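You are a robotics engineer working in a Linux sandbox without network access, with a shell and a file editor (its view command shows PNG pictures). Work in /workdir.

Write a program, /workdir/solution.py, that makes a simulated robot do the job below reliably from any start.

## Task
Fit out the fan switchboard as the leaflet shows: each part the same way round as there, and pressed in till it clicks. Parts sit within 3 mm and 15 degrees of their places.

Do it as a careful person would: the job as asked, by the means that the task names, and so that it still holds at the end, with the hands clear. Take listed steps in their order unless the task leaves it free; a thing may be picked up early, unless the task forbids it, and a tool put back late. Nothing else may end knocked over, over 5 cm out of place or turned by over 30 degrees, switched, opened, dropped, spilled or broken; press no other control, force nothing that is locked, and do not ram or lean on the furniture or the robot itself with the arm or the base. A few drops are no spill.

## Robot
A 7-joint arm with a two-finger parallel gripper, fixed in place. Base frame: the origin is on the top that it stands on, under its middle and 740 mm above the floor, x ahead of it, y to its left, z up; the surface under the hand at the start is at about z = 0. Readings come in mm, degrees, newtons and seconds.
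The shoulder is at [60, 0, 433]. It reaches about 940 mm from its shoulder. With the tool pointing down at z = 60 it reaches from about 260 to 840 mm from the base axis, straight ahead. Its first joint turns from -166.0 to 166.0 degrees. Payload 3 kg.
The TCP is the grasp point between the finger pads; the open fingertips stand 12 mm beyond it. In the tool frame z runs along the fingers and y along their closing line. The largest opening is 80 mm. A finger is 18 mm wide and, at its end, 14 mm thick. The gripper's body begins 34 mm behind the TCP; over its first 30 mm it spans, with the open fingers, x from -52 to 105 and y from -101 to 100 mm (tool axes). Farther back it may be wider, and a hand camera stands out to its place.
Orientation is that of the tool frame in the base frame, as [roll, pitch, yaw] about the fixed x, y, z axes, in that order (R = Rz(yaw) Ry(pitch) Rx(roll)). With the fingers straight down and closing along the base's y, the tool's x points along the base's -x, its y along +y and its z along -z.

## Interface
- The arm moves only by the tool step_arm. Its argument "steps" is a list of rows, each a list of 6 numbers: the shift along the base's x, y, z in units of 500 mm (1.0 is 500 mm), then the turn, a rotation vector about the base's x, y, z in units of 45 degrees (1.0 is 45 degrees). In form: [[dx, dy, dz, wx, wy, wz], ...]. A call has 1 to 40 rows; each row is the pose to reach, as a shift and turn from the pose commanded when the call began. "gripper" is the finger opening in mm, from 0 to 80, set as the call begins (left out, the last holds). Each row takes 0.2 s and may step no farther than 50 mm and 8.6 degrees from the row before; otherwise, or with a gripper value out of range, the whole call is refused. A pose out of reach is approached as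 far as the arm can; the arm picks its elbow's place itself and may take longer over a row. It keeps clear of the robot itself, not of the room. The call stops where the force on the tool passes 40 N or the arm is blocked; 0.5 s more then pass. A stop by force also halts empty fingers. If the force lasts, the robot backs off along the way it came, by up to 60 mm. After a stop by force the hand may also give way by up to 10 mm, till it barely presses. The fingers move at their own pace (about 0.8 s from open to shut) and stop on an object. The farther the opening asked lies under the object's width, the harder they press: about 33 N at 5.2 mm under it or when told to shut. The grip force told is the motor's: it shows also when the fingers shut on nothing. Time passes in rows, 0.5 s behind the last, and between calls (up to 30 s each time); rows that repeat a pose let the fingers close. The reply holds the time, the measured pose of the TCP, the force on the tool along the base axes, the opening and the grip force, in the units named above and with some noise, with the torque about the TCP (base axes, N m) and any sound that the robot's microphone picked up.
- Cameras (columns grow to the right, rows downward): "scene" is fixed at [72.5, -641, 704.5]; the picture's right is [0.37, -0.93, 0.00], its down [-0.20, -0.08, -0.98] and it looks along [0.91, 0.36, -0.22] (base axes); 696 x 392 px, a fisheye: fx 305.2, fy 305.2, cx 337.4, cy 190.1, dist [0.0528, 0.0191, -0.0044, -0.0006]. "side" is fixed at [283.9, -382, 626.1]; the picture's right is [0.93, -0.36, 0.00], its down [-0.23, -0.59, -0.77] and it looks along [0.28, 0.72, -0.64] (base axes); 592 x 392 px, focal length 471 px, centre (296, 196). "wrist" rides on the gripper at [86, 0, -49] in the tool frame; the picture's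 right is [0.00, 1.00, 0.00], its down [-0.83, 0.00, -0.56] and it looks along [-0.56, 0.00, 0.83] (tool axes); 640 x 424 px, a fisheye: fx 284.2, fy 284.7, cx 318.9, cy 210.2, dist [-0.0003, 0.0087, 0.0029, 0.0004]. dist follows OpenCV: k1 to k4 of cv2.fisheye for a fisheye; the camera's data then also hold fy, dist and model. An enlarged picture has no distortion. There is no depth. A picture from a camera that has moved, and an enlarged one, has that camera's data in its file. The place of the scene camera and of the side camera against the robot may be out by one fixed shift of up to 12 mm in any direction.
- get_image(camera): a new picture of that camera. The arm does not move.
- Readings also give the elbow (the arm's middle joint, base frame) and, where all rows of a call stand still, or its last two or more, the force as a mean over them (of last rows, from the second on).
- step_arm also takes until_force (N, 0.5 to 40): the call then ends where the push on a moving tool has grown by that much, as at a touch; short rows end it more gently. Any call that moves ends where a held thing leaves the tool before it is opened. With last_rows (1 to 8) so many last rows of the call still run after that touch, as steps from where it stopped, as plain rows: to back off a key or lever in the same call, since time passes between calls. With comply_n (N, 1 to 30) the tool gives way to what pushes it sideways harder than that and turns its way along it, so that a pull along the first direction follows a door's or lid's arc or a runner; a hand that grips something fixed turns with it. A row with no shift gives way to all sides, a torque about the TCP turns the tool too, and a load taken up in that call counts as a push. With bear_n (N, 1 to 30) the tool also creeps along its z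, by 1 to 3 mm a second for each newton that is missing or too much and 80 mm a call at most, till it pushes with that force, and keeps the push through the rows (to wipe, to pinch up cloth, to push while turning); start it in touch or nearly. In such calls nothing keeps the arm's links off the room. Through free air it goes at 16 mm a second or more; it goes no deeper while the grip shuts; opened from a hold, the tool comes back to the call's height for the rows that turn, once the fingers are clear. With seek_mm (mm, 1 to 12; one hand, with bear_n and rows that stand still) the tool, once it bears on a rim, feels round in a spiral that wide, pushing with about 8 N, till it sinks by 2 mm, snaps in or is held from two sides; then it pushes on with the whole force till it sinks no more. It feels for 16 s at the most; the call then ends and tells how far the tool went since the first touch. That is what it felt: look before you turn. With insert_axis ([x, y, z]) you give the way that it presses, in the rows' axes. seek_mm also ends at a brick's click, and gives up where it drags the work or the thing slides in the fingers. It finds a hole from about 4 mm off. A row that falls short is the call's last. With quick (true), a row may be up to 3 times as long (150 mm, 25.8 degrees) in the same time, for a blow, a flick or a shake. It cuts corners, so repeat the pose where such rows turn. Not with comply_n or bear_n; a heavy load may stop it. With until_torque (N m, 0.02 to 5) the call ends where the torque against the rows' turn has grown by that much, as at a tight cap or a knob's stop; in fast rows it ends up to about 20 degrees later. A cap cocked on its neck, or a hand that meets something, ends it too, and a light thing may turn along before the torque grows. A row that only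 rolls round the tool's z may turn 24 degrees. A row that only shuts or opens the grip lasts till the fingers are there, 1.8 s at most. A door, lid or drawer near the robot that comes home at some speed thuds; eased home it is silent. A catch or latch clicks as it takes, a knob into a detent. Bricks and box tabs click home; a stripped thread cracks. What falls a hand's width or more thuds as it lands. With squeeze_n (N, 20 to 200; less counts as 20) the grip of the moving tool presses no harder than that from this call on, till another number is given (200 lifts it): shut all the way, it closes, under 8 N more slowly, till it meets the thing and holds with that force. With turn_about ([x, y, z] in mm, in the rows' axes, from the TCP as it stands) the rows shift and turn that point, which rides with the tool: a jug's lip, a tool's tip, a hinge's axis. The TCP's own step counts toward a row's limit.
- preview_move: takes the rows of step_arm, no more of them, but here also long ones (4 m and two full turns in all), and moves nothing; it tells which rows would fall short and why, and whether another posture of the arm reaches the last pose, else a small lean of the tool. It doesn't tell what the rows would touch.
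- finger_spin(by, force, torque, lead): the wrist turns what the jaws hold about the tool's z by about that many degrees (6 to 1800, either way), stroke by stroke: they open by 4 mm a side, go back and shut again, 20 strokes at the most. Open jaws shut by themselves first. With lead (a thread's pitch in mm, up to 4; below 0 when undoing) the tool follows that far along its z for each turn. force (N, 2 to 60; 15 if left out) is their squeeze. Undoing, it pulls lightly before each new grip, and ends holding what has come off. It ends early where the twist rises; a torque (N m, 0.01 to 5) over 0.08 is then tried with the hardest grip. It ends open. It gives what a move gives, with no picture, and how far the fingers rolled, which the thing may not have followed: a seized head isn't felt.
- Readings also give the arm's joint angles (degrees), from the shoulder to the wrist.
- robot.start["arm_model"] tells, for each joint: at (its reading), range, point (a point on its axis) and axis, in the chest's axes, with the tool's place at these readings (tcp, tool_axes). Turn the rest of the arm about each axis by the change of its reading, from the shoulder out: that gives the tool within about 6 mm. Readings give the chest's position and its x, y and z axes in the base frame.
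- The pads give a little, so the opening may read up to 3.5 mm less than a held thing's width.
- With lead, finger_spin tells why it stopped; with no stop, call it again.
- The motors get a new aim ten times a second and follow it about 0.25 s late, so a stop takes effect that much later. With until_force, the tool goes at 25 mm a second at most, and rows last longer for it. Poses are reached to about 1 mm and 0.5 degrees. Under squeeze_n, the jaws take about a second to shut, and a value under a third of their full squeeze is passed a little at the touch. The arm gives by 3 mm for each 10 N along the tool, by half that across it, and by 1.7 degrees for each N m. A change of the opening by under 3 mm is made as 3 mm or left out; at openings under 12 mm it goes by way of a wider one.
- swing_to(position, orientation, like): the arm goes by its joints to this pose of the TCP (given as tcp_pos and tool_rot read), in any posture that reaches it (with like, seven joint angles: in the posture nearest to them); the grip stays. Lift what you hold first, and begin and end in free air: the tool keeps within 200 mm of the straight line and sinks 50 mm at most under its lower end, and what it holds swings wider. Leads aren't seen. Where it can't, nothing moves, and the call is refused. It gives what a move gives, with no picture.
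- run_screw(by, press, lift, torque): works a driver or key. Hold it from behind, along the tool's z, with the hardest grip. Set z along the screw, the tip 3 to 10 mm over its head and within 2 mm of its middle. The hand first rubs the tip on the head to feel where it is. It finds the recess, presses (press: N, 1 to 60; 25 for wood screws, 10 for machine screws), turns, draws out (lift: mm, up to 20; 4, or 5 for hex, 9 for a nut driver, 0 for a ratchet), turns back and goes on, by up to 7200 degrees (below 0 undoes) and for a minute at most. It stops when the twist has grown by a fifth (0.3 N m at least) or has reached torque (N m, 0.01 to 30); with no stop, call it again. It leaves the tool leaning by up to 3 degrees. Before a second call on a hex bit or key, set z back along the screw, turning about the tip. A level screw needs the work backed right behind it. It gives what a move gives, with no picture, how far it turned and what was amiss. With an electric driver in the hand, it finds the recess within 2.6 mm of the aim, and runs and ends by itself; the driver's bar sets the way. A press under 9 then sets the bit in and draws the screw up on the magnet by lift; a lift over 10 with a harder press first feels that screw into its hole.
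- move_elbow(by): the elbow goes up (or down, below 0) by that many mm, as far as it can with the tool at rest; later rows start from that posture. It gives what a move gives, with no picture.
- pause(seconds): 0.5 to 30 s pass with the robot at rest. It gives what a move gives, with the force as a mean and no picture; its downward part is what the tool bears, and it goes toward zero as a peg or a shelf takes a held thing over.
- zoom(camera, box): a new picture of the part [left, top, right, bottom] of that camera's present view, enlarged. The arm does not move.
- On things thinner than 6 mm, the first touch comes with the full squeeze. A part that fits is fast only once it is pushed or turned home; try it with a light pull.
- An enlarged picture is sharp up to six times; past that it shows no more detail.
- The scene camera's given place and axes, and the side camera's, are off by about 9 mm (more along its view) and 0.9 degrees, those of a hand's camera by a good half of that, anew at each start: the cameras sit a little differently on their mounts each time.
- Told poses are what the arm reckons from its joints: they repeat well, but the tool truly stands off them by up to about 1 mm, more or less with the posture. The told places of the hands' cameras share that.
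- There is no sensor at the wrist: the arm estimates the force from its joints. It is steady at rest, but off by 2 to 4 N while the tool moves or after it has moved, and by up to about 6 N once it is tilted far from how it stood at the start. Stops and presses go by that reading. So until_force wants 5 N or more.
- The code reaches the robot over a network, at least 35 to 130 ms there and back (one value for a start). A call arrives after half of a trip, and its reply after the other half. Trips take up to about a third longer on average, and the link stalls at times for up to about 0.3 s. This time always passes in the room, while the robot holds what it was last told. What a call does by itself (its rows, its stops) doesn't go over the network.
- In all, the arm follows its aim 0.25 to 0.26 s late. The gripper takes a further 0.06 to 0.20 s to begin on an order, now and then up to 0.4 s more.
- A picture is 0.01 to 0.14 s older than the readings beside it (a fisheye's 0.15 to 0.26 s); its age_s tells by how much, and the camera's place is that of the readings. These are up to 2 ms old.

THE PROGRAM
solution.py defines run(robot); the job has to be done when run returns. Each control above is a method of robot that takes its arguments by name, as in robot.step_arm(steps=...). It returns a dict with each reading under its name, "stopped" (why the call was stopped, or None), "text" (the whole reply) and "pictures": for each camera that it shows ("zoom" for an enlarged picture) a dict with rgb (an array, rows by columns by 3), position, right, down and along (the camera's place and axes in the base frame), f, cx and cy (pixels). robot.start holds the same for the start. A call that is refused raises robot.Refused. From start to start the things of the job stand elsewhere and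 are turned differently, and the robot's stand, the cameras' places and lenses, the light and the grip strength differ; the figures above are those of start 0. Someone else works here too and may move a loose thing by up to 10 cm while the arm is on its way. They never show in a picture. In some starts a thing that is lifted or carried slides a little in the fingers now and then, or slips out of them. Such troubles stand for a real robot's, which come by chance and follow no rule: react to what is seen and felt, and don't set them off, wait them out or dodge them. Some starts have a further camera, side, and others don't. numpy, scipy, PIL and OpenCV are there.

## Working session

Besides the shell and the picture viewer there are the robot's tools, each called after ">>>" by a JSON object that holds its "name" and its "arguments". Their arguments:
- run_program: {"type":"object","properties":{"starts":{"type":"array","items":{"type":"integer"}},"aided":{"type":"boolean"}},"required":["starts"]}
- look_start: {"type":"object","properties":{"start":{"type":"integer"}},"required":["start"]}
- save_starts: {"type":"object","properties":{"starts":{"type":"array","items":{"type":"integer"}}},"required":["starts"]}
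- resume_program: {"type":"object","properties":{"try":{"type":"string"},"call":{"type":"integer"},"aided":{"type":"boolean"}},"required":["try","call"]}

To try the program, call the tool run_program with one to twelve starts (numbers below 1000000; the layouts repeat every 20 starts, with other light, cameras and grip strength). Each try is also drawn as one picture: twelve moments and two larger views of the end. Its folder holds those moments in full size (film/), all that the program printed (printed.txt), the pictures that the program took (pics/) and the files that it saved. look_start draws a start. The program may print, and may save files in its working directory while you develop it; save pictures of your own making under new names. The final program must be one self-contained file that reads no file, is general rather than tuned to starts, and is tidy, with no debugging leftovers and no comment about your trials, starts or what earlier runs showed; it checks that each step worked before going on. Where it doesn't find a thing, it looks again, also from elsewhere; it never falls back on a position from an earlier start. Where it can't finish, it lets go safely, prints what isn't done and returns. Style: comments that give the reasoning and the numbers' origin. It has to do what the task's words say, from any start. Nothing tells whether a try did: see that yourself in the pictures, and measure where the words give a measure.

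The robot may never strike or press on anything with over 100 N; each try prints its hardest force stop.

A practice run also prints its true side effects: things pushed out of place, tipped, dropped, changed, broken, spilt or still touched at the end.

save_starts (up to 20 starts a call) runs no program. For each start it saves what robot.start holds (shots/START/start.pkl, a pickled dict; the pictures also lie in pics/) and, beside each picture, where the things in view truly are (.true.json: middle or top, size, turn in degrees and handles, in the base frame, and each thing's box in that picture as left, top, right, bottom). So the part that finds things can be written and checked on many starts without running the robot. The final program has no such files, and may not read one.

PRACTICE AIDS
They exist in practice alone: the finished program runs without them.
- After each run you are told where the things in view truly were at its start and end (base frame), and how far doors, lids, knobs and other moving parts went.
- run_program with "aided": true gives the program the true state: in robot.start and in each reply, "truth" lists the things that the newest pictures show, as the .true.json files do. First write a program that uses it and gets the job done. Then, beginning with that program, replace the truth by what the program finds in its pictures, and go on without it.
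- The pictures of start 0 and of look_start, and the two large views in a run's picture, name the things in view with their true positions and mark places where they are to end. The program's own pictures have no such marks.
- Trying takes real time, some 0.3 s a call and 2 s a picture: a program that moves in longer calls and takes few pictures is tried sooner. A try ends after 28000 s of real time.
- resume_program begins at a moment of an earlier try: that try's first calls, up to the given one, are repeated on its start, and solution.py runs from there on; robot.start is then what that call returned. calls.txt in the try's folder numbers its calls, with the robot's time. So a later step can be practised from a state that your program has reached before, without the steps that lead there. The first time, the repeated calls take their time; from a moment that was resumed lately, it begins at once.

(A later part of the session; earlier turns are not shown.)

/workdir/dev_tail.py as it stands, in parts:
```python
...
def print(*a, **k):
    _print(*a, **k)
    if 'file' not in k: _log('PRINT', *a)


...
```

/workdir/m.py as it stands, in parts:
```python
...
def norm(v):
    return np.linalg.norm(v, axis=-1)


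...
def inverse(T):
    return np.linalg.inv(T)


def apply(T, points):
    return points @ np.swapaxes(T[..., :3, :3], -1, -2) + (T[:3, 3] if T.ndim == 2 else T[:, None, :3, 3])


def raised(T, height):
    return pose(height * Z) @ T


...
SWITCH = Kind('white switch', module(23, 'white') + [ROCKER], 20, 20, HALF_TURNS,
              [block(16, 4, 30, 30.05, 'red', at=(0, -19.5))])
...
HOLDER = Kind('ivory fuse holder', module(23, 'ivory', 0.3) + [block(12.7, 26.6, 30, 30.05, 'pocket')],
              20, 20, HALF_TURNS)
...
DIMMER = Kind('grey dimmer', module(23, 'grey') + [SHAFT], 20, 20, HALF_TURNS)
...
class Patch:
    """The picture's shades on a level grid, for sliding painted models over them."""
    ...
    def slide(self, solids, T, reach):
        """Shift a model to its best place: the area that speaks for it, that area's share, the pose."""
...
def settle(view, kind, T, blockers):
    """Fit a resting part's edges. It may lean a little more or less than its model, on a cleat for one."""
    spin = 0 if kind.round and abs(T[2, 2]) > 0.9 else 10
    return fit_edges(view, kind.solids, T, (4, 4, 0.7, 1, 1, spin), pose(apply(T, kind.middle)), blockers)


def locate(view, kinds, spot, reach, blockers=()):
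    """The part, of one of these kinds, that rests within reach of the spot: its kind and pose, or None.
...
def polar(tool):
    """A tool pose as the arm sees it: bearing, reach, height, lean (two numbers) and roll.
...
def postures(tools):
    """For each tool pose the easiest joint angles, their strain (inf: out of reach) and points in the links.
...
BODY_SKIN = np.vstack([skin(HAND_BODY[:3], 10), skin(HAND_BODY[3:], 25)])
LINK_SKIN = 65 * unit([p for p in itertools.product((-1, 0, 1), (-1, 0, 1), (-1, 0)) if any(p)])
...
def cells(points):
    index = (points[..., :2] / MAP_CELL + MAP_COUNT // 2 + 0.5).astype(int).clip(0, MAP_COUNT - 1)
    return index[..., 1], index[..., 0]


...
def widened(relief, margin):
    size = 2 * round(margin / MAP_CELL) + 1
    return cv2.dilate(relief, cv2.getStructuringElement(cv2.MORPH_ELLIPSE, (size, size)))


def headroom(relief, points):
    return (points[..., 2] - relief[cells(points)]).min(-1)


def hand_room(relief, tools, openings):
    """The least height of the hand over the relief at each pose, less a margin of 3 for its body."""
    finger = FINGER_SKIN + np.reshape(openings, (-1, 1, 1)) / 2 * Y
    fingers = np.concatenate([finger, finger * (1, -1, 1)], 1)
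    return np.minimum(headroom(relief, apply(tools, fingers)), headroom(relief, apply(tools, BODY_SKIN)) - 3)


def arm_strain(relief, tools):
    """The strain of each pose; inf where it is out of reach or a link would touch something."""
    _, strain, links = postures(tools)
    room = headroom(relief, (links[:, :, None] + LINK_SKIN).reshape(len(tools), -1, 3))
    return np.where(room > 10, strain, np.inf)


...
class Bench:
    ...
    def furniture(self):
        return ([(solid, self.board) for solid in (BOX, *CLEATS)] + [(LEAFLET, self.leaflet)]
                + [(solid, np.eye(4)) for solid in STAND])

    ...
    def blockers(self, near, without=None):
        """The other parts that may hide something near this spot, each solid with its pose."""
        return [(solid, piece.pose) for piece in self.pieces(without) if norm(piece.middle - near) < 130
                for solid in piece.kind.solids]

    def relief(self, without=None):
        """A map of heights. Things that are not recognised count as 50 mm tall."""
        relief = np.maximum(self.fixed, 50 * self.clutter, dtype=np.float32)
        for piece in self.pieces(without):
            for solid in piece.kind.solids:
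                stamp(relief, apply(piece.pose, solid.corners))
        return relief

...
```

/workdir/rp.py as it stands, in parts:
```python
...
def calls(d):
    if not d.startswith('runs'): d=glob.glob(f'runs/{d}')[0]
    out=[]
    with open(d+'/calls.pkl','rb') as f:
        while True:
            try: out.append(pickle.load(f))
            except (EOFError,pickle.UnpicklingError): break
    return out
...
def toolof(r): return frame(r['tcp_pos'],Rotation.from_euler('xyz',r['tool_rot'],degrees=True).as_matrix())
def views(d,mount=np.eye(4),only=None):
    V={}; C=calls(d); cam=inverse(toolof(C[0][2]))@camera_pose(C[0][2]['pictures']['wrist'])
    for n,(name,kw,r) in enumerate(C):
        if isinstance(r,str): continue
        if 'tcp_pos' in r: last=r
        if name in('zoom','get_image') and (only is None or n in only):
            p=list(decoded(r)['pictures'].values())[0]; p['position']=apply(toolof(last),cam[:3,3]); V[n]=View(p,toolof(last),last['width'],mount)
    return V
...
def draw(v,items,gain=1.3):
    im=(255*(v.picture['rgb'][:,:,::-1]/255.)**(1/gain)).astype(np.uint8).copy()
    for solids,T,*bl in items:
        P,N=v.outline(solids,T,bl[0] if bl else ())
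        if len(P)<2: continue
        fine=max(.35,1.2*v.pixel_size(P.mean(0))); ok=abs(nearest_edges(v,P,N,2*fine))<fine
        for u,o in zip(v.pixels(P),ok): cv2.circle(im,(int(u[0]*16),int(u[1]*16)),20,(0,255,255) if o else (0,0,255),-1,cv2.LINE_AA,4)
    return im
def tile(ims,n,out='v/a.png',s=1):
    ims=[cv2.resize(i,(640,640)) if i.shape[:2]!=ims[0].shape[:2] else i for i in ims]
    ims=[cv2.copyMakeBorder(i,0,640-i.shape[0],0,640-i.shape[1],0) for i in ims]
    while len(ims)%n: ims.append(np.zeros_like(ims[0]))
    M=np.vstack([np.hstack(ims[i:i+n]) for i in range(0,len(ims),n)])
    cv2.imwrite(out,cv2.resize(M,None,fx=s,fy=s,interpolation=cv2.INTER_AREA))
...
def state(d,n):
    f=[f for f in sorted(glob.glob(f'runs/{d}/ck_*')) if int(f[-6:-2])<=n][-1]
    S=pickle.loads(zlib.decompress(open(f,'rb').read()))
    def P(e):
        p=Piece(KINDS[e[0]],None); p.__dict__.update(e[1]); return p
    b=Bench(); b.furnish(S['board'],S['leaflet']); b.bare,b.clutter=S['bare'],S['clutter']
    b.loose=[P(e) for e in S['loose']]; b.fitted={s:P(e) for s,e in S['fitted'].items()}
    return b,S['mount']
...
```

```bash
cd /workdir; cat src/s7_job.py; cat rp.py sm.py lg.sh ed.py t_plan.py
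```

```text
# ---------------------------------------------------------------- the job

# Pictures of these spots, in the board's frame, cover the job's share of the bench.
SEARCH_SPOTS = [(110, -170), (330, -130), (330, 120), (110, 130), (-110, 130), (-340, 130), (-340, -140), (-110, -170)]
PUSH = 30        # the most that the arm can bear down with; a push fit needs up to 25
MOVE_LIMIT = 14  # tries for one step, before it is given up


class Job:
    def __init__(self, robot):
        self.arm, self.bench = Arm(robot), Bench()
        self.load = None  # the piece in the fingers, and its hold

    # ------------------------------------------------------------ getting about

    def travel(self, goal, then=(), **options):
        """Go to the goal by a free route, if the robot can also go on from there through `then`."""
        arm = self.arm
        piece, hold = self.load or (None, None)
        points = apply(hold.held, piece.kind.corners) if piece else None
        opening = max(arm.opening, options.get('gripper', 0))
        relief = widened(self.bench.relief(piece), 12)
        for attempt in range(2):
            ways = routes(relief, arm.tool, goal, opening, points)
            if len(ways) > attempt and arm.follow(ways[attempt], goal, then, **options):
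                return True
        return False

    def face(self, spot, distance, side=None):
        """Aim the camera at a spot from this distance; if a side is given, looking about that way.

        With the fingers straight down the camera looks 34 degrees off the vertical, clear of the lamps' glare.
        """
        relief = widened(self.bench.relief(), 12)
        sides = np.arange(0, 360, 15)
        tools = np.array([pose(turn=way * Z) @ STRAIGHT_DOWN for way in sides])
        aim = apply(self.arm.camera, distance * Z)
        tools[:, :3, 3] = spot - tools[:, :3, :3] @ aim
        sight = apply(tools, aim + np.linspace(0.25, 1, 20)[:, None] * (self.arm.camera[:3, 3] - aim))
        cost = arm_strain(relief, tools) + 5 * (headroom(relief, sight) < 0)
        cost[hand_room(relief, tools, FULL_OPENING) < 20] = np.inf
        if side is None:
            cost += [abs(polar(tool)[5] - polar(self.arm.tool)[5]) / 200 + abs(polar(tool)[5]) / 200 for tool in tools]
        else:
            cost += (wrap(sides - side) / 30) ** 2
        return any(self.travel(tools[k], gripper=FULL_OPENING) for k in np.argsort(cost)[:4] if np.isfinite(cost[k]))

    # ------------------------------------------------------------ finding things

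    def find_board(self):
        """Look round from well above everything till the board is in view."""
        arm = self.arm
        start = polar(arm.tool)[0]
        for around, reach in itertools.product((start, 0, 45, -45, 90, -90, 135, -135), (420,)):
            if not self.travel(from_polar((around, reach, 380, 0, 0, 0)), gripper=FULL_OPENING):
                continue
            for guess in board_guesses(arm.look()):
                view = arm.look(apply(guess, BOARD_TOP * Z), 180)
                board, support = fit_board(view, guess)
                if support > 0.75:
                    return view, pose((*board[:2, 3], 0), bearing(board[:3, 0]) * Z)
        raise Setback('the board is nowhere to be seen')

    def survey(self):
        """Find the board and the leaflet, calibrate the camera and look the whole bench over."""
        arm, bench = self.arm, self.bench
        view, board = self.find_board()
        views, top = [view], apply(board, BOARD_TOP * Z)
        facing, leaflet = bearing(board[:3, 1]), None
        for side in (facing, facing + 40, facing - 40):
            if self.face(apply(board, 100 * Y), 500, side):
                views.append(arm.look(top, 170))
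                board, arm.mount = calibrate(views, board, arm.mount)
                leaflet = find_leaflet(arm.look(), board)
                if leaflet is not None:
                    break
        if leaflet is None:
            raise Setback('the leaflet is nowhere to be seen')
        bench.furnish(board, leaflet)
        for side in (facing - 90, facing, facing + 90):
            if self.face(top, 230, side):
                views.append(arm.look(top, 150))
                board, arm.mount = calibrate(views, board, arm.mount)
        bench.furnish(board, leaflet)
        for x, y in SEARCH_SPOTS:
            self.scan(apply(board, x * X + y * Y))

    def scan(self, spot, side=None):
        if self.face(spot, 380, side):
            self.bench.scan(self.arm.look(spot, 170), spot)

    def find(self, kind, near):
        """The loose parts of a kind. If none is known, search from `near` outward, and then from other sides."""
        bench = self.bench
        spots = [near * (1, 1, 0)] + sorted((apply(bench.board, x * X + y * Y) for x, y in SEARCH_SPOTS),
                                            key=lambda spot: norm(spot - near))
        views = itertools.product((None, 70, -70, 180), spots)
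        while not any(piece.kind is kind for piece in bench.loose):
            turn, spot = next(views, (None, None))
            if spot is None:
                return []
            self.scan(spot, turn and bearing(spot - SHOULDER) + turn)
        return [piece for piece in bench.loose if piece.kind is kind]

    def confirm(self, piece):
        """Look at the piece from close by and note what it is and how it lies."""
        bench, expected = self.bench, piece.pose
        view = self.arm.look(piece.middle, 60)
        blockers = bench.furniture() + bench.blockers(piece.middle, piece)
        floor = bench.floor(piece.middle)
        T, support = settle(view, piece.kind, expected, blockers)
        # Its edges alone must do where it sticks in its seat, or where glare washes out its colours.
        found = None if floor[2] and support > 0.75 else locate(view, bench.wanted(), floor, 25, blockers)
        if not found and support < 0.75:
            bench.loose.remove(piece)
            raise Setback(f'the {piece.kind.name} is not where it was')
        kind, T = found or (piece.kind, T)
        if kind is not piece.kind:
            piece.kind, piece.pose = kind, T
            raise Setback(f'the part in view is a {kind.name}')
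        piece.pose = min((T @ pose(turn=turn * Z) for turn in kind.turns), key=lambda twin: norm(difference(expected, twin)[1]))
        if piece.upright:
            marked = read_marks(view, kind, piece.pose)
            if marked is None:
                piece.failed.append(raised(view.tool, -HOVER))
                raise Setback(f'the marks on the {kind.name} cannot be read')
            piece.pose = marked

    # ------------------------------------------------------------ handling

    def approach(self, piece, plan):
        """Hover over the piece for the best move that `plan` offers, till a look confirms that move."""
        arm = self.arm
        for _ in range(4):
            moves = plan()
            near = [move for move in moves if move.cost < moves[0].cost + 1 and self.hovers(move.hold)]
            if near and piece.confirmed_at is arm.reading:
                return [move for move in moves if move.hold is near[0].hold]
            holds = list(dict.fromkeys(move.hold for move in moves))[:5]
            if not any(self.travel(raised(hold.tool, HOVER), [hold.tool], gripper=hold.opening) for hold in holds):
                return []
            self.confirm(piece)
            piece.confirmed_at = arm.reading
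        return []

    def hovers(self, hold):
        shift, turn = difference(self.arm.tool, raised(hold.tool, HOVER))
        return norm(shift) < 15 and norm(turn) < 16

    def take(self, piece, hold):
        arm = self.arm
        piece.failed.append(hold.tool)
        arm.move([raised(hold.tool, HOVER)], gripper=hold.opening)
        if arm.feel(hold.tool) > 3:
            raise Setback('the fingers met something on the way down')
        arm.wait(gripper=0)
        # The fingers centre the part between them; along the pads it sits as the hand happened to stop.
        miss = inverse(arm.tool) @ hold.tool
        hold.held = pose(miss[:3, 3] * (1, 0, 1), turn_of(miss) * Y) @ hold.held
        self.load = piece, hold
        if not self.gripping():
            self.release(PLAY)
            raise Setback(f'the fingers did not close on the {piece.kind.name} as planned')
        arm.move([raised(arm.tool, 20)], step=10)
        self.check_grip()
        piece.failed.pop()

    def gripping(self):
        """The pads give, so the opening reads up to 3.5 under the part's width."""
        return self.load is not None and -7 < self.arm.opening - self.load[1].width < 2.5

    def check_grip(self):
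        if not self.gripping():
            raise Setback(f'the {self.load[0].kind.name} is not in the fingers as planned')

    def carry(self, goals, height):
        """Bring the load to this height over the first of the goals that can be reached; gives that goal."""
        _, hold = self.load
        for goal in goals[:6]:
            tool = goal @ inverse(hold.held)
            if self.travel(raised(tool, height), [tool]):
                self.check_grip()
                return goal
        raise Setback('there is no way to carry the part on')

    def release(self, play):
        arm = self.arm
        _, hold = self.load
        arm.wait(3, gripper=min(hold.width + play, FULL_OPENING))
        self.load = None
        arm.move([raised(arm.tool, HOVER)], step=15)

    def put_down(self, goals):
        piece, hold = self.load
        goal = self.carry(goals, 35)
        if self.arm.feel(raised(goal @ inverse(hold.held), 0.5)) > 6:
            raise Setback('something is in the way on the table')
        # Once let go, it settles on the nearest of its flat sides.
        piece.pose = piece.kind.settled(goal)
        self.release(TIGHT_PLAY + 2)

    def line_up(self, goal):
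        """From one picture of the held part and the board: the tool's pose that would have the part home.

        Errors of the camera and the arm shift both alike, so they drop out.
        """
        arm, bench = self.arm, self.bench
        piece, hold = self.load
        kind = piece.kind
        view = arm.look(apply(arm.tool @ hold.held, kind.middle), 75)
        # Between the pads it can slide along them and turn about the closing line, but little else.
        # One picture tells depth poorly, so the hold as taken counts unless the edges speak against it.
        fits = [fit_edges(view, kind.solids, arm.tool @ hold.held, spread, arm.tool @ pose(PAD_MIDDLE * Z))
                for spread in ((1, 1, 2.5, 0.7, 2, 0.7), (4, 1, 8, 1, 15, 1))]
        T, support = fits[0] if fits[0][1] > fits[1][1] - 0.08 else fits[1]
        if support < 0.55:
            raise Setback(f'the {kind.name} is not seen in the fingers')
        marked = read_marks(view, kind, T)
        hold.held = inverse(arm.tool) @ (T if marked is None else marked)
        home = self.seat_in(view, goal, [(solid, T) for solid in kind.solids]) @ inverse(hold.held)
        if norm(difference(arm.tool, home)[1]) > 15:
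            raise Setback(f'the {kind.name} has turned in the fingers')
        return home

    def seat_in(self, view, seat, blockers):
        """Where this view has the seat, going by the board's rim, its empty holes and the parts already fitted."""
        bench = self.bench
        solids = BOARD_LINES + [solid.shifted(STEPS[step][1]) for step, piece in bench.fitted.items()
                                for solid in piece.kind.solids[piece.kind.skirt > 0:]]
        # The board has a millimetre or two of play between its cleats.
        board, support = fit_edges(view, solids, bench.board, (3, 3, 1.5, 0.2, 0.2, 1),
                                   frame(seat[:3, 3], bench.board[:3, :3]), blockers)
        return board @ inverse(bench.board) @ seat if support > 0.5 else seat

    def press_in(self, home):
        """Push the part down till it clicks; a small spiral finds the hole if it lands on the rim."""
        arm = self.arm
        arm.feel(home)
        for options in ({'seek_mm': 3}, {}):
            arm.wait(10, bear_n=PUSH, **options)
            clicked = 'snap' in arm.reading['text']
            arm.ease()
            if clicked or arm.tool[2, 3] - home[2, 3] > self.load[0].kind.depth - 2.5:
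                break
        return clicked

    def fit(self, goals, step):
        arm, bench = self.arm, self.bench
        piece, hold = self.load
        kind = piece.kind
        for _ in range(3):
            # 25 over its seat's rim the part clears everything that is already fitted.
            goal = self.carry(goals, kind.depth + 25)
            home = self.line_up(goal)
            arm.move([raised(home, kind.depth + 5)], step=10)
            clicked = self.press_in(home)
            if clicked or arm.tool[2, 3] - home[2, 3] < 1:
                break
            arm.move([raised(home, kind.depth + 25)], step=10)
        else:
            raise Setback(f'the {kind.name} does not go in')
        piece.pose = goal
        self.release(TIGHT_PLAY + 1)
        self.verify(piece, goal)
        bench.loose.remove(piece)
        bench.fitted[step] = piece

    def verify(self, piece, goal):
        """See that the part, now let go, sits down on its seat and the right way round."""
        bench, kind = self.bench, piece.kind
        view = self.arm.look(piece.middle, 75)
        seat = self.seat_in(view, goal, [(solid, goal) for solid in kind.solids])
        blockers = [(BOX, seat @ inverse(goal) @ bench.board)] + bench.blockers(piece.middle, piece)
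        T, support = fit_edges(view, kind.solids, seat, (0.5, 0.5, 8, 1, 1, 1), seat, blockers)
        if support < 0.6:
            bench.loose.remove(piece)
            raise Setback(f'the {kind.name} is not seen in its seat')
        marked = read_marks(view, kind, T)
        shift, turn = difference(seat, T if marked is None else marked)
        # The task allows 3 mm and 15 degrees; one that has not clicked stands about 2 mm proud.
        if norm(shift) > 1.4 or norm(turn) > 10:
            piece.pose = goal @ inverse(seat) @ (T if marked is None else marked)
            raise Setback(f'the {kind.name} does not sit right')
        return shift, turn

    def advance(self, piece, step):
        """Make one move with the piece: stand it up, shift it or fit it."""
        seat = self.bench.board @ pose(STEPS[step][1])
        moves = self.approach(piece, lambda: Planner(self.bench, piece).moves(seat))
        if not moves:
            raise Setback(f'the {piece.kind.name} cannot be got at')
        self.take(piece, moves[0].hold)
        goals = [move.goal for move in moves]
        if moves[0].purpose == 'fit':
            self.fit(goals, step)
        else:
            self.put_down(goals)
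            piece.shifts += moves[0].purpose == 'shift'

    def recover(self):
        """After a setback: put down what is still held, free the fingers and rise."""
        arm, bench = self.arm, self.bench
        arm.wait(4)
        arm.ease()
        if self.load:
            piece, hold = self.load
            if arm.opening > 6:
                try:
                    arm.move([raised(arm.tool, 25)], step=10)
                    planner = Planner(bench, piece)
                    moves = planner.best_goals('shift', hold, *planner.table_goals(-piece.pose[2, :3]))
                    return self.put_down([move.goal for move in moves[:5]] + [piece.pose])
                except Setback:
                    arm.feel(raised(arm.tool, -arm.tool[2, 3]))
                    arm.wait(3, gripper=min(arm.opening + PLAY, FULL_OPENING))
            bench.loose.remove(piece)
            self.load = None
        arm.step(between(arm.tool, raised(arm.tool, HOVER), 15))

    def complete(self, step):
        kind = STEPS[step][0]
        near = self.bench.board[:3, 3]
        for _ in range(MOVE_LIMIT):
            pieces = self.find(kind, near)
            if not pieces:
                break
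            piece = min(pieces, key=lambda piece: (len(piece.failed), not piece.upright, norm(piece.middle - SHOULDER)))
            try:
                self.advance(piece, step)
            except Setback as trouble:
                print(f'Step {step + 1}: {trouble}; looking again.')
                near = self.arm.tool[:3, 3] * (1, 1, 0)
                self.recover()
                self.scan(near)
            if step in self.bench.fitted:
                return True
        return False


def run(robot):
    job = Job(robot)
    job.survey()
    for step in range(len(STEPS)):
        if step not in job.bench.fitted:
            job.complete(step)
"""Replay helpers."""
import pickle,cv2,numpy as np,glob
import m
from m import *
def calls(d):
    if not d.startswith('runs'): d=glob.glob(f'runs/{d}')[0]
    out=[]
    with open(d+'/calls.pkl','rb') as f:
        while True:
            try: out.append(pickle.load(f))
            except (EOFError,pickle.UnpicklingError): break
    return out
def decoded(r):
    r=dict(r); r['pictures']={k:dict(p,rgb=cv2.imdecode(p['rgb'],1)) for k,p in r['pictures'].items()}; return r
def toolof(r): return frame(r['tcp_pos'],Rotation.from_euler('xyz',r['tool_rot'],degrees=True).as_matrix())
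def views(d,mount=np.eye(4),only=None):
    V={}; C=calls(d); cam=inverse(toolof(C[0][2]))@camera_pose(C[0][2]['pictures']['wrist'])
    for n,(name,kw,r) in enumerate(C):
        if isinstance(r,str): continue
        if 'tcp_pos' in r: last=r
        if name in('zoom','get_image') and (only is None or n in only):
            p=list(decoded(r)['pictures'].values())[0]; p['position']=apply(toolof(last),cam[:3,3]); V[n]=View(p,toolof(last),last['width'],mount)
    return V
class End(BaseException): pass
class Replay:
    class Refused(Exception): pass
    def __init__(s,d,stop=10**9): s.c=calls(d); s.n=0; s.start=decoded(s.c[0][2]); s.stop=stop
    def __getattr__(s,name):
        def call(**kw):
            s.n+=1
            if s.n>=len(s.c) or s.n>s.stop: raise End()
            nm,k,r=s.c[s.n]
            if nm!=name: print('DIVERGED at',s.n,nm,name); raise End()
            if isinstance(r,str): raise s.Refused(r)
            return decoded(r)
        return call
def draw(v,items,gain=1.3):
    im=(255*(v.picture['rgb'][:,:,::-1]/255.)**(1/gain)).astype(np.uint8).copy()
    for solids,T,*bl in items:
        P,N=v.outline(solids,T,bl[0] if bl else ())
        if len(P)<2: continue
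        fine=max(.35,1.2*v.pixel_size(P.mean(0))); ok=abs(nearest_edges(v,P,N,2*fine))<fine
        for u,o in zip(v.pixels(P),ok): cv2.circle(im,(int(u[0]*16),int(u[1]*16)),20,(0,255,255) if o else (0,0,255),-1,cv2.LINE_AA,4)
    return im
def tile(ims,n,out='v/a.png',s=1):
    ims=[cv2.resize(i,(640,640)) if i.shape[:2]!=ims[0].shape[:2] else i for i in ims]
    ims=[cv2.copyMakeBorder(i,0,640-i.shape[0],0,640-i.shape[1],0) for i in ims]
    while len(ims)%n: ims.append(np.zeros_like(ims[0]))
    M=np.vstack([np.hstack(ims[i:i+n]) for i in range(0,len(ims),n)])
    cv2.imwrite(out,cv2.resize(M,None,fx=s,fy=s,interpolation=cv2.INTER_AREA))
np.set_printoptions(suppress=True,precision=2,linewidth=170)
NAMES={'white switch module':SWITCH,'red indicator module':INDICATOR,'ivory fuse holder':HOLDER,'green fuse carrier':CARRIER,'cream fan regulator':REGULATOR,'grey dimmer module':DIMMER,'white socket module':SOCKET,'black dimmer knob':BLACK_KNOB,'blue regulator knob':BLUE_KNOB}
def true_poses(s):
    """(kind,[candidate poses]) of the start layout"""
    import tr
    out=[]
    for t in tr.truth(s%20):
        if t['name'] in NAMES:
            k=NAMES[t['name']]; h=k.corners[:,2].max(); c=[]
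            for f in ((0,180) if t['tilt'] else (0,)):
                for g in ((0,180) if t['tilt'] and k is SWITCH else (0,)):
                    c.append(pose(t['centre'],(t['yaw']+f)*Z)@pose(turn=t['tilt']*Y)@pose((0,0,-h/2),g*Z))
            out.append((k,c))
    return out
import zlib
def state(d,n):
    f=[f for f in sorted(glob.glob(f'runs/{d}/ck_*')) if int(f[-6:-2])<=n][-1]
    S=pickle.loads(zlib.decompress(open(f,'rb').read()))
    def P(e):
        p=Piece(KINDS[e[0]],None); p.__dict__.update(e[1]); return p
    b=Bench(); b.furnish(S['board'],S['leaflet']); b.bare,b.clutter=S['bare'],S['clutter']
    b.loose=[P(e) for e in S['loose']]; b.fitted={s:P(e) for s,e in S['fitted'].items()}
    return b,S['mount']
def dd(a,b):
    D=inverse(a)@b; return f'{D[:3,3]} {turn_of(D)}'
"""summary of runs: setbacks and odd numbers"""
import sys,glob,re
for pat in sys.argv[1:]:
  for d in sorted(glob.glob(f'runs/{pat}*')):
    try: L=open(d+'/log.txt').read().split('\n')
    except FileNotFoundError: continue
    print('##',d,sum(l.startswith('==') for l in L),'moves',sum('verify' in l and 'SETBACK' not in l for l in L),'fitted',sum('PREVIEW' in l for l in L),'pv',L[-2][6:],[l[l.find('mount'):] for l in L if l.startswith('survey')])
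    for l in L:
        odd='SETBACK' in l or 'REFUSED' in l or 'Error' in l or ('PRINT' in l and 'looking again' not in l and 'calls' not in l)
        odd|='call' in l and (('stopped' in l and 'changed by as much' not in l and 'it sank' not in l) or ('heard' in l and 'snap' not in l))
        if l.strip().startswith('press') and 'True' not in l: odd=True
        m=re.search(r'first touch: \[(.*?), (.*?),',l)
        if m and (float(m[1])**2+float(m[2])**2)**.5>2.6: odd=True
        m=re.search(r'in hand \[(.*?)\] \[(.*?)\]',l)
        if m and (max(map(abs,map(float,m[1].split())))>2 or max(map(abs,map(float,m[2].split())))>4): odd=True
        if odd: print('  ',re.sub(r' +',' ',l).replace('the tool went since the first touch','went')[:210])
#!/bin/bash
# compact log
grep -v -e ' swing ' runs/$1*/log.txt -h | sed -e 's/; the commanded.*//; s/stopped in row \([0-9]*\): the force on the tool changed.*/touch r\1/; s/np.float64//; s/array//; s/the tool went since the first touch/went/; s/stopped in row 10: it sank.*/sank/; s/  */ /g' | cut -c1-${2:-200}
def sub(f,a,b,n=1):
    f=f if '/' in f else __import__('glob').glob(f'src/{f}*')[0]
    s=open(f).read(); assert a in s,(f,a); assert n==0 or s.count(a)==1,('not unique',a); open(f,'w').write(s.replace(a,b))
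def between(f,a,b,new):
    f=f if '/' in f else __import__('glob').glob(f'src/{f}*')[0]
    s=open(f).read(); i=s.index(a); j=s.index(b,i) if b else len(s); open(f,'w').write(s[:i]+new+s[j:])
from rp import *; import sys,lay,tr,time,copy
LEAF={0:(0,204,0),3:(48,189,-4),4:(-12,191,-2),6:(35,177+20,3),12:(105,196,0),14:(16,190,0),19:(32,207,0)}
def world(s):
    x,y,a=lay.board(s); B=pose((x,y,0),a*Z); lt=[t for t in tr.truth(s) if t['name']=='leaflet']
    L=pose((*lt[0]['centre'][:2],0),lt[0]['yaw']*Z)@pose((0,-96.5,0)) if lt else B@pose((*LEAF.get(s,(0,200,0))[:2],0),LEAF.get(s,(0,200,0))[2]*Z)
    b=Bench(); b.furnish(B,L); x,y,_=np.moveaxis(apply(inverse(B),MAP_GRID),-1,0)
    b.bare=(x>-480)&(x<410)&(y>-340)&(y<300)
    for k,c in true_poses(s):
        T=c[0]; b.loose.append(Piece(k,k.resting(-T[2,:3] if abs(T[2,2])>.9 else k.downs[1],apply(T,k.middle)*(1,1,0),0)))
        p=b.loose[-1]; p.pose=pose(p.middle*(1,1,0),(bearing(T[:3,1])-bearing(p.pose[:3,1]))*Z)@pose(-p.middle*(1,1,0))@p.pose
    return b
def desc(mv):
    a,g=polar(mv.hold.tool),polar(mv.goal@inverse(mv.hold.held))
    return f"{mv.purpose}({mv.cost:.1f} w{mv.hold.width:.0f}+{mv.hold.opening-mv.hold.width:.0f} r{a[1]:.0f} t{norm(a[3:5]):.0f}>r{g[1]:.0f} t{norm(g[3:5]):.0f})"
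if __name__=='__main__':
  for s in map(int,sys.argv[1:]):
    b=world(s); t=time.time(); out=[]; tot=0
    for i,(k,place,_) in enumerate(STEPS):
        seat=b.board@pose(place); p=min((p for p in b.loose if p.kind is k),key=lambda p:norm(p.middle-SHOULDER)); line=[]
        for n in range(6):
            mv=Planner(b,p).moves(seat)
            if not mv: line.append('STUCK'); break
            mv=mv[0]; line.append(desc(mv)); tot+=1
            if mv.purpose=='fit': break
            p.shifts+=mv.purpose=='shift'; p.pose=mv.goal
            if mv.purpose=='turn': p.pose=pose(p.pose[:3,3])@pose(turn=tipping(p.pose[:3,2],Z))@pose(-p.pose[:3,3])@p.pose; p.pose=raised(p.pose,-p.corners[:,2].min())
        b.loose.remove(p); p.pose=seat; b.fitted[i]=p
        out.append(f"  {k.name[:12]:12} "+' '.join(line))
    print('start',s,'moves',tot,round(time.time()-t),'s'); print('\n'.join(out))
```

```bash
cd /workdir; ./lg.sh 015_start1 150 | grep -n -e '^==' -e SETBACK -e scan -e survey -e PRINT -e verify | head -90
```

```text
1: scan 39 [320. 231.] + ['white socket [414. 316. 13.] up1.0', 'white switch [296. 190. 11.] up0.1', 'blue regulator knob [368. 251. 8.] up1.0'] - []
6: scan 43 [193. 47.] + [] - []
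7: scan 47 [ 370. -130.] + ['grey dimmer [467. -67. 11.] up0.1', 'black dimmer knob [561. 8. 8.] up1.0'] - []
8: scan 51 [532. 19.] + ['cream fan regulator [651. 120. 13.] up1.0', 'white switch [724. 267. 11.] up0.1'] - []
9: scan 55 [688. 175.] + ['ivory fuse holder [680. 336. 11.] up0.1', 'green fuse carrier [826. 342. 8.] up0.0'] - []
10: scan 59 [850. 338.] + [] - []
11: scan 65 [659. 528.] + ['red indicator [659. 471. 11.] up0.1', 'white switch [571. 392. 11.] up0.1'] - []
12: scan 69 [475. 387.] + ['grey dimmer [455. 385. 11.] up0.1'] - []
13:survey 69 [517.8 188.8 0. ] up1.00 y-45 mount [ 0.9 2.3 -2.2] [ 0.2 -0.2 -0.4] 12 parts leaflet [709.3 -43.7 0. ] up1.00 y-45
14:== 69 t119 step 0 white switch [303.8 202.6 9. ] up0.12 y-32
18:== 89 t156 step 0 white switch [318.8 389.7 9.1] up0.12 y115
22:== 107 t186 step 0 white switch [316. 380. 0.] up1.00 y-94
31: verify 137 (([-0. , -0. , -0.1]), array([0.3, 0. , 0.4])) [0.88]
32:== 137 t236 step 1 white switch [584.4 385.9 9.1] up0.12 y-116
36:== 161 t276 step 1 white switch [356. 412. 0.] up1.00 y-36
45: verify 187 (([-0.1, 0.1, -0.1]), array([ 0. , -0.1, 0.1])) [0.88]
46:== 187 t321 step 2 white switch [709.6 262.2 9.1] up0.12 y108
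50:== 203 t355 step 2 white switch [434.2 485.5 9.1] up0.12 y173
55:== 224 t392 step 2 white switch [316. 380. 0.] up1.00 y-94
64: verify 254 (([-0., 0., 0.]), array([ 0.1, -0.2, -0.1])) [0.95]
65: scan 259 [518. 189.] + [] - []
66: scan 263 [532. 19.] + [] - []
67: scan 267 [688. 175.] + [] - []
68: scan 271 [475. 387.] + [] - []
69: scan 275 [320. 231.] + [] - []
70: scan 281 [ 370. -130.] + [] - []
75: scan 285 [193. 47.] + [] - []
76: scan 291 [850. 338.] + [] - []
77: scan 297 [659. 528.] + [] - []
78: scan 301 [518. 189.] + [] - []
79: scan 307 [532. 19.] + [] - []
80: scan 311 [688. 175.] + [] - []
81: scan 317 [475. 387.] + [] - []
82: scan 321 [320. 231.] + [] - []
83: scan 327 [ 370. -130.] + [] - []
88: scan 333 [193. 47.] + [] - []
89: scan 337 [850. 338.] + [] - []
90: scan 341 [659. 528.] + [] - []
91: scan 347 [518. 189.] + [] - []
92: scan 351 [532. 19.] + [] - []
93: scan 355 [688. 175.] + [] - []
94: scan 359 [475. 387.] + [] - []
95: scan 363 [320. 231.] + [] - []
96: scan 367 [ 370. -130.] + [] - []
101: scan 378 [193. 47.] + [] - []
102: scan 384 [850. 338.] + [] - []
103: scan 388 [659. 528.] + [] - []
104: scan 398 [518. 189.] + [] - []
105: scan 402 [532. 19.] + [] - []
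106: scan 406 [688. 175.] + [] - []
107: scan 410 [475. 387.] + [] - []
108: scan 414 [320. 231.] + [] - []
109: scan 420 [ 370. -130.] + [] - []
114: scan 424 [193. 47.] + [] - []
115: scan 432 [850. 338.] + [] - []
116: scan 436 [659. 528.] + [] - []
117:== 436 t692 step 4 red indicator [668.6 481.1 8.9] up0.12 y-45
122:== 455 t723 step 4 red indicator [300. 364. 0.] up1.00 y-63
131: verify 475 (([-0. , -0.1, 0.1]), array([-0.3, 0.3, 0.1])) [0.79]
132:== 475 t758 step 5 ivory fuse holder [693.7 338.6 9. ] up0.12 y-79
136:== 491 t788 step 5 ivory fuse holder [293.6 376.8 9.1] up0.12 y27
140:== 509 t815 step 5 ivory fuse holder [268.9 324.5 0. ] up1.00 y-63
149: verify 531 (([-0. , 0. , 0.3]), array([-0.1, -0.2, 0.2])) [0.99]
150:== 531 t854 step 6 green fuse carrier [829.4 354.5 7.9] up0.00 y-16
154: SETBACK 545 in travel the arm was stopped: stopped in row 8: the held thing left the tool
155:PRINT Step 7: the arm was stopped: stopped in row 8: the held thing left the tool
156: scan 552 [641. 403.] + ['green fuse carrier [663. 388. 8.] up-0.0'] - []
157:== 552 t888 step 6 green fuse carrier [650. 389.5 8. ] up-0.00 y82
161:== 566 t915 step 6 green fuse carrier [294.3 375.4 8. ] up-0.00 y26
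166:== 594 t963 step 6 green fuse carrier [309.7 372.8 0. ] up1.00 y-64
181: verify 630 (([ 0. , 0.2, -0.4]), array([-0.3, 0. , -0. ])) [1.0]
182:== 630 t1031 step 7 cream fan regulator [651.2 119.8 -0. ] up1.00 y-122
191: verify 660 (([-0. , -0. , -0.1]), array([-0.1, 0.3, 0.3])) [0.96]
192:== 660 t1086 step 8 grey dimmer [478.9 -74.6 9.1] up0.11 y-124
196: SETBACK 678 in travel the arm was stopped: stopped in row 8: the held thing left the tool
197:PRINT Step 9: the arm was stopped: stopped in row 8: the held thing left the tool
198: scan 685 [404. -75.] + ['grey dimmer [440. -75. 11.] up0.1'] - []
199:== 685 t1133 step 8 grey dimmer [452.9 -78.9 9.2] up0.11 y-106
203:== 701 t1159 step 8 grey dimmer [466. -40.3 9.1] up0.12 y-154
207:== 719 t1187 step 8 grey dimmer [277.9 316.9 0. ] up1.00 y-64
216: verify 739 (([-0.1, 0.1, -0.2]), array([ 0.1, -0.2, 0.1])) [0.93]
217:== 739 t1220 step 9 white socket [413.8 315.6 -0. ] up1.00 y-127
226: verify 769 (([-0. , -0.1, 0.1]), array([ 0. , 0. , -0.1])) [1.0]
227:== 769 t1270 step 10 black dimmer knob [560.9 7.9 -0.1] up1.00 y90
235: verify 796 (([ 0.1, -0. , -0.3]), array([-0.2, -0.1, -0. ])) [0.93]
236:== 796 t1320 step 11 blue regulator knob [367.6 251. 0.1] up1.00 y90
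244: verify 824 (([-0.1, 0. , 0.4]), array([-0.2, 0. , -3. ])) [0.95]
245:PRINT calls 824 cpu 90
```

```bash
cd /workdir; cat > t1.py <<'E'
from rp import *
b,mount=state('015_start1',69)
V=views('015_start1',mount,{69,65,39})
p=[p for p in b.loose if p.kind is DIMMER][-1]
ims=[draw(V[n],[(p.kind.solids,p.pose)]) for n in (69,65)]
tile(ims,2)
v=V[69]
b.loose.remove(p)
bl=b.furniture()+b.blockers(p.middle)
for k in (SWITCH,DIMMER,HOLDER):
    r=locate(v,[k],p.middle*(1,1,0),22,bl)
    if r:
        a=Patch(v,p.middle*(1,1,0)+12*Z,1.25,bl); print(k.name,a.slide(k.solids,r[1],0)[:2],settle(v,k,r[1],bl)[1],apply(r[1],k.middle))
    else: print(k.name,None)
E
python t1.py
```

```text
white switch (np.float32(1566.6132), np.float64(0.7963720780691521)) 0.8052631578947368 [455.97 385.55  10.85]
grey dimmer (np.float32(1517.5867), np.float64(0.772677401085173)) 0.8315217391304348 [455.29 384.97  10.77]
ivory fuse holder None
```

View /workdir/v/a.png

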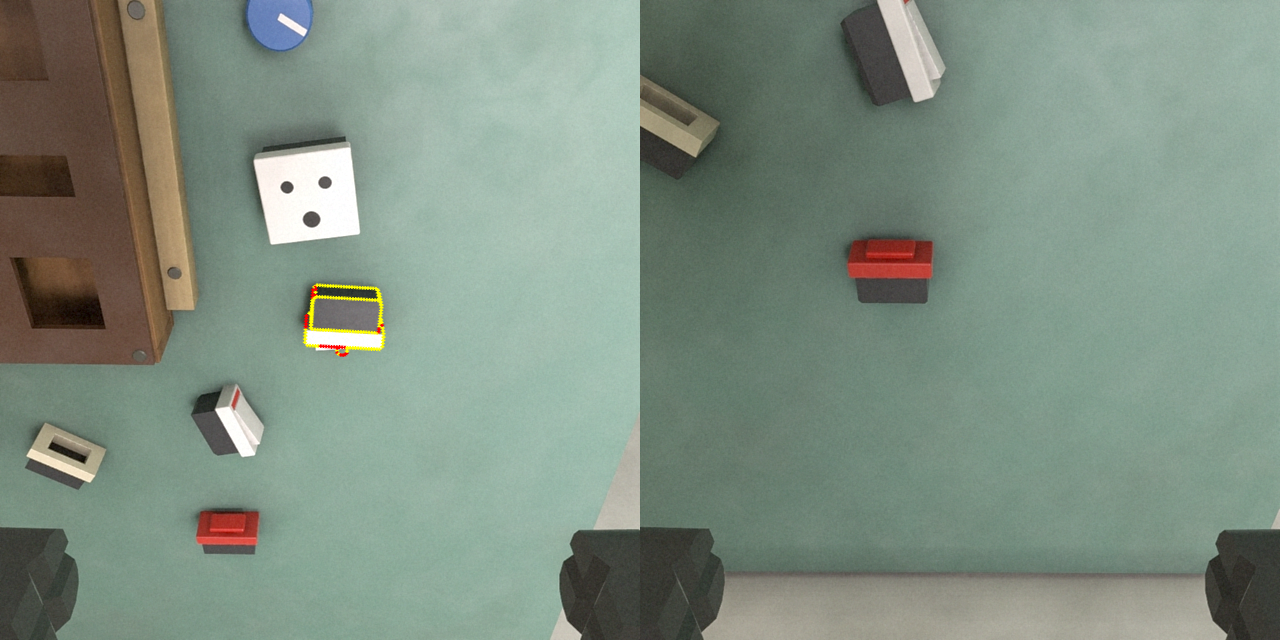

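```bash
cd /workdir; ./lg.sh 015_start4 170 | grep -v -e 'PRINT' -e ' seat ' -e 'press' -e 'line_up' -e "bear_n" -e 'until_force' | awk '!s[$0]++' | head -75
```

```text
 scan 28 [ 113. -460.] + ['green fuse carrier [ 95. -383. 8.] up-0.0', 'black dimmer knob [ 202. -553. 8.] up1.0', 'white socket [ 369. -525. 14.] up1.0'] - []
 scan 32 [ 153. -680.] + ['cream fan regulator [ 137. -665. 14.] up1.0', 'blue regulator knob [ 251. -652. 8.] up1.0'] - []
 scan 36 [ 403. -680.] + ['grey dimmer [ 455. -661. 11.] up0.1'] - []
 scan 40 [ 413. -460.] + ['white switch [ 422. -367. 11.] up0.1'] - []
 scan 44 [ 413. -240.] + ['white switch [453. -71. 11.] up0.1', 'red indicator [ 379. -181. 11.] up0.1'] - []
 scan 48 [413. -10.] + ['white switch [275. -88. 11.] up0.1', 'ivory fuse holder [295. -11. 11.] up0.1'] - []
 scan 48 [143. -10.] + [] - []
 scan 52 [ 113. -240.] + ['white switch [ 25. -201. 11.] up0.1'] - []
survey 52 [ 282.8 -350.1 0. ] up1.00 y0 mount [ 6.5 -2. -16.2] [ 0.2 -0. -0.2] 12 parts leaflet [ 568.9 -338.1 0. ] up1.00 y-2
== 52 t90 step 0 white switch [ 16.3 -212.9 9. ] up0.12 y143
 confirm 58 [ 0.3 -0.5 0.5] [-0.1 0.1 -0.1] [0.92, 0.99, 0.99]
 take 62 [ -98. 196. 15. 15. 26. -151.] w 45.0 reads 44.9 cost 0.3
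 put 68 [ -91. 541. 62. 15. 26. -150.]
== 68 t118 step 0 white switch [273. -74. 9.1] up0.12 y9
 confirm 74 [ 0. -0.7 -0.1] [ 0.2 -0.1 0. ] [0.99, 0.88, 0.88]
 take 78 [-25. 239. 15. 37. 25. 56.] w 45.0 reads 44.9 cost 1.4
 put 91 [ 7. 430. 78. -19. 33. -210.]
== 91 t161 step 0 white switch [484. 52. 0.] up1.00 y-53
 confirm 95 [ 0.3 -0.2 -0.2] [ 0.8 -0.1 179.8] [0.79, 0.93, 0.5]
 take 99 [ 7. 427. 34. 0. 0. -210.] w 45.0 reads 44.2 cost 0.1
 verify 112 (([ 0.1, 0. , -0. ]), array([0. , 0.1, 0. ])) [0.91]
== 112 t199 step 1 white switch [462.6 -60.2 9. ] up0.12 y-43
 confirm 122 [-0.1 0.1 -0.6] [ 0.5 0.1 -0.1] [0.91, 0.84, 0.84]
 SETBACK 127 in take the fingers did not close on the white switch as planned
 scan 134 [457. -78.] + ['white switch [418. -11. 11.] up0.1'] - ['white switch']
== 134 t232 step 1 white switch [428.5 -0.8 9.2] up0.11 y-47
 confirm 138 [ 0.1 -0.7 0.3] [-0.1 -0.3 -0.1] [0.92, 0.92, 0.9]
 take 142 [ -3. 349. 15. 32. -31. 134.] w 45.0 reads 44.9 cost 3.2
 SETBACK 142 in carry there is no way to carry the part on
 put 157 [ 1. 447. 62. -39. 23. -59.]
 scan 161 [408. -19.] + [] - []
== 161 t284 step 1 white switch [492.6 -16.6 9.1] up0.12 y149
 confirm 165 [ 0.2 -0.5 0.5] [-0.2 -0. -0. ] [0.94, 0.94, 0.94]
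 take 169 [ 1. 447. 15. -38. 23. -59.] w 45.0 reads 44.9 cost 1.4
 SETBACK 169 in carry there is no way to carry the part on
 put 178 [ 1. 447. 61. -38. 24. -58.]
 scan 182 [507. 7.] + [] - []
== 182 t318 step 1 white switch [492.6 -16.6 9.1] up0.12 y150
 confirm 186 [ 0.3 -0.2 0.8] [ 0.3 -0. -0. ] [0.92, 0.92, 0.93]
 take 190 [ 1. 447. 15. -38. 24. -58.] w 45.0 reads 44.9 cost 1.4
 put 200 [ 6. 405. 73. 0. 38. -180.]
== 200 t347 step 1 white switch [460. 44. 0.] up1.00 y-84
 confirm 206 [-0.5 -0.9 -0.2] [ 0.8 -0. 179.3] [0.93, 0.78, 0.95]
 take 210 [ 6. 403. 34. 0. 0. -179.] w 45.0 reads 44.2 cost 0.0
 verify 226 (([ 0.1, -0. , 0.3]), array([ 0.7, -0.1, 0.1])) [0.91]
== 226 t390 step 2 white switch [ 408.1 -363.8 9.1] up0.12 y78
 confirm 232 [ 0.1 -0.4 0.2] [-0. -0. 0.] [0.91, 0.92, 0.92]
 take 236 [-45. 525. 15. 0. 0. -32.] w 45.0 reads 44.9 cost 0.0
 put 242 [ -0. 446. 61. -0. -0. -59.]
== 242 t419 step 2 white switch [492.3 -24.5 9.1] up0.12 y148
 confirm 246 [ 0.2 -0.2 -0.5] [-0.4 -0.1 0. ] [0.92, 0.88, 0.9]
 take 250 [ -0. 446. 15. -39. 23. -59.] w 45.0 reads 44.9 cost 1.4
 put 260 [ 6. 405. 74. -0. 38. -180.]
== 260 t447 step 2 white switch [460. 44. 0.] up1.00 y-84
 confirm 264 [-0.3 -0. -0.3] [ -0.4 -0.1 179.8] [0.9, 0.81, 0.96]
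 take 268 [ 6. 403. 34. 0. 0. -180.] w 45.0 reads 44.2 cost 0.0
 verify 282 (([-0.1, 0. , -0.1]), array([ 0. , 0.1, -0.2])) [0.92]
== 282 t484 step 3 white switch [ 36.3 -560.5 9.1] up0.12 y148
 confirm 290 [ 0. 0.9 -0.8] [-0.4 0. -0. ] [0.92, 0.86, 0.86]
 take 294 [-91. 538. 16. -14. -24. 30.] w 45.0 reads 44.9 cost 1.6
 put 300 [-91. 544. 72. -0. 56. -0.]
== 300 t516 step 3 white switch [ 52. -540. 0.] up1.00 y179
 confirm 306 [-0.1 0.1 -0.2] [ 0.4 -0.1 -179.9] [0.86, 0.82, 0.81]
 take 310 [ -91. 540. 34. 0. 0. -180.] w 45.0 reads 44.2 cost 0.0
 verify 324 (([-0.1, 0. , 0. ]), array([0.2, 0. , 0. ])) [0.93]
== 324 t559 step 4 red indicator [ 367.7 -189.3 9.1] up0.12 y125
 confirm 330 [0.2 0.1 0.4] [ 0.1 0. -0.1] [0.93, 0.9, 0.89]
 take 334 [-28. 372. 15. -4. 2. -63.] w 45.0 reads 44.9 cost 0.0
 put 340 [ -1. 449. 60. -3. 4. -29.]
== 340 t587 step 4 red indicator [487.6 -18.7 9.1] up0.12 y118
 confirm 348 [ 0. 0.7 -1. ] [-0.2 -0. -0. ] [0.89, 1.0, 1.0]
 take 352 [ -1. 450. 15. -15. 26. -209.] w 45.0 reads 44.9 cost 1.1
 SETBACK 352 in carry there is no way to carry the part on
 SETBACK 355 in carry there is no way to carry the part on
 scan 359 [510. -6.] + [] - []
```

```bash
cd /workdir; ls runs/015_start4 | head -80 | tr '\n' ' '; ls runs/015_start4/film
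```

```text
calls.pkl calls.txt ck_0052.z ck_0068.z ck_0091.z ck_0112.z ck_0134.z ck_0161.z ck_0182.z ck_0200.z ck_0226.z ck_0242.z ck_0260.z ck_0282.z ck_0300.z ck_0324.z ck_0340.z ck_0359.z ck_0362.z ck_0365.z ck_0368.z ck_0371.z ck_0374.z ck_0377.z ck_0380.z ck_0383.z ck_0386.z ck_0389.z ck_0392.z ck_0395.z ck_0398.z ck_0401.z ck_0404.z ck_0407.z ck_0410.z ck_0413.z ck_0416.z ck_0419.z ck_0422.z ck_0425.z ck_0428.z ck_0431.z ck_0434.z ck_0437.z ck_0440.z ck_0443.z ck_0446.z ck_0449.z ck_0452.z ck_0455.z ck_0458.z ck_0461.z ck_0464.z ck_0467.z ck_0470.z ck_0473.z ck_0476.z ck_0479.z ck_0482.z ck_0485.z ck_0488.z ck_0491.z ck_0494.z ck_0497.z ck_0500.z ck_0503.z ck_0506.z ck_0509.z ck_0512.z ck_0515.z ck_0518.z ck_0521.z ck_0524.z ck_0527.z ck_0530.z ck_0533.z ck_0536.z ck_0539.z ck_0542.z ck_0545.z 00_0s.png
01_58s.png
02_96s.png
03_164s.png
04_231s.png
05_360s.png
06_506s.png
07_764s.png
08_892s.png
09_1107s.png
10_1297s.png
11_1580s.png
```

```bash
cd /workdir; cat > t1.py <<'E'
from rp import *
C=calls('015_start4')
for n0,n in ((340,352),(161,169),(134,142)):
    b,mount=state('015_start4',n0)
    T=toolof(C[n][2]); print(n,polar(T),C[n][2]['joint angles'])
    p=min(b.loose,key=lambda p:norm(p.middle-T[:3,3]))
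    rel=widened(b.relief(p),12)
    tools=np.array([raised(T,h) for h in (0,15,30,50,80,120,170)])
    print(hand_room(rel,tools,45),arm_strain(rel,tools),postures(tools)[1])
    pts=apply(T,BODY_SKIN); h=pts[:,2]-rel[cells(pts)]; print(pts[h.argmin()],apply(inverse(b.board),pts[h.argmin()]))
    _,s,l=postures(tools); print(l[0], headroom(rel,(l[:, :, None] + LINK_SKIN).reshape(len(tools), -1, 3)))
E
python t1.py; ./lg.sh 015_start4 170 | sed -n '/^== 340/,$p' | head -20
```

```text
352 [  -0.78  449.64   35.3   -14.44   26.07 -209.5 ] [4.7, 44.0, -1.9, 119.6, -15.7, 44.8, -191.9]
[ 21.5  36.5  51.5  71.5 101.5 141.5 191.5] [inf inf inf inf inf inf inf] [0.05 0.05 0.05 0.05 0.05 0.04 0.06]
[613.88  33.79  35.25] [-383.61  331.38   35.25]
[[600.27  42.51 214.92]
 [524.92  26.22 257.37]
 [499.42  29.75 343.6 ]
 [473.91  33.28 429.84]
 [448.41  36.81 516.08]
 [422.9   40.33 602.32]] [-1785.08 -1770.08 -1755.08 -1735.08 -1705.08 -1665.08 -1615.08]
169 [  0.87 447.35  34.7  -38.55  23.41 -58.73] [9.1, 47.9, 2.0, 115.0, -40.6, 58.3, -14.0]
[ 21.62  36.62  51.62  71.62 101.62 141.62 191.62] [0.25 0.25 0.25 0.25 0.24 0.24 0.23] [0.25 0.25 0.25 0.25 0.24 0.24 0.23]
[554.22  62.07  32.45] [-411.94  271.74   32.45]
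[[581.5  133.27 180.82]
 [524.71  99.45 238.92]
 [497.64 104.8  324.58]
 [470.56 110.15 410.25]
 [443.48 115.5  495.91]
 [416.4  120.86 581.57]] [115.82 130.82 145.82 165.82 195.82 235.82 285.82]
142 [ -3.16 348.53  35.    32.61 -31.16 134.29] [-16.9, 37.6, 0.7, 147.7, 124.9, 47.6, -5.8]
[ 21.65  36.65  51.65  71.65 101.65 141.65 191.65] [2.08 2.11 2.14 2.23 2.45 3.1  5.85] [2.08 2.11 2.14 2.23 2.45 3.1  5.85]
[328.67   4.63  49.8 ] [-354.67   46.14   49.8 ]
[[ 301.02 -119.48  181.11]
 [ 253.39  -46.99  195.98]
 [ 236.07 -120.9   244.34]
 [ 218.75 -194.8   292.69]
 [ 201.43 -268.71  341.04]
 [ 184.12 -342.61  389.4 ]] [116.11 131.11 146.11 164.81 184.   221.35 226.06]
== 340 t587 step 4 red indicator [487.6 -18.7 9.1] up0.12 y118
 confirm 348 [ 0. 0.7 -1. ] [-0.2 -0. -0. ] [0.89, 1.0, 1.0]
 take 352 [ -1. 450. 15. -15. 26. -209.] w 45.0 reads 44.9 cost 1.1
 SETBACK 352 in carry there is no way to carry the part on
PRINT Step 5: there is no way to carry the part on; looking again.
 SETBACK 355 in carry there is no way to carry the part on
 call 356 t 614.8 {'until_force': 8} [509.4, -5.5, 15.1] F [1.9, 3.1, 2.5] w 44.9 touch r12
 scan 359 [510. -6.] + [] - []
 scan 359 [510. -6.] + [] - []
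 scan 359 [413. -10.] + [] - []
 scan 359 [ 413. -240.] + [] - []
 scan 359 [143. -10.] + [] - []
 scan 359 [ 113. -240.] + [] - []
 scan 359 [ 413. -460.] + [] - []
 scan 359 [ 113. -460.] + [] - []
 scan 359 [ 403. -680.] + [] - []
 scan 359 [ 153. -680.] + [] - []
 scan 359 [510. -6.] + [] - []
 scan 359 [413. -10.] + [] - []
 scan 359 [ 413. -240.] + [] - []
```

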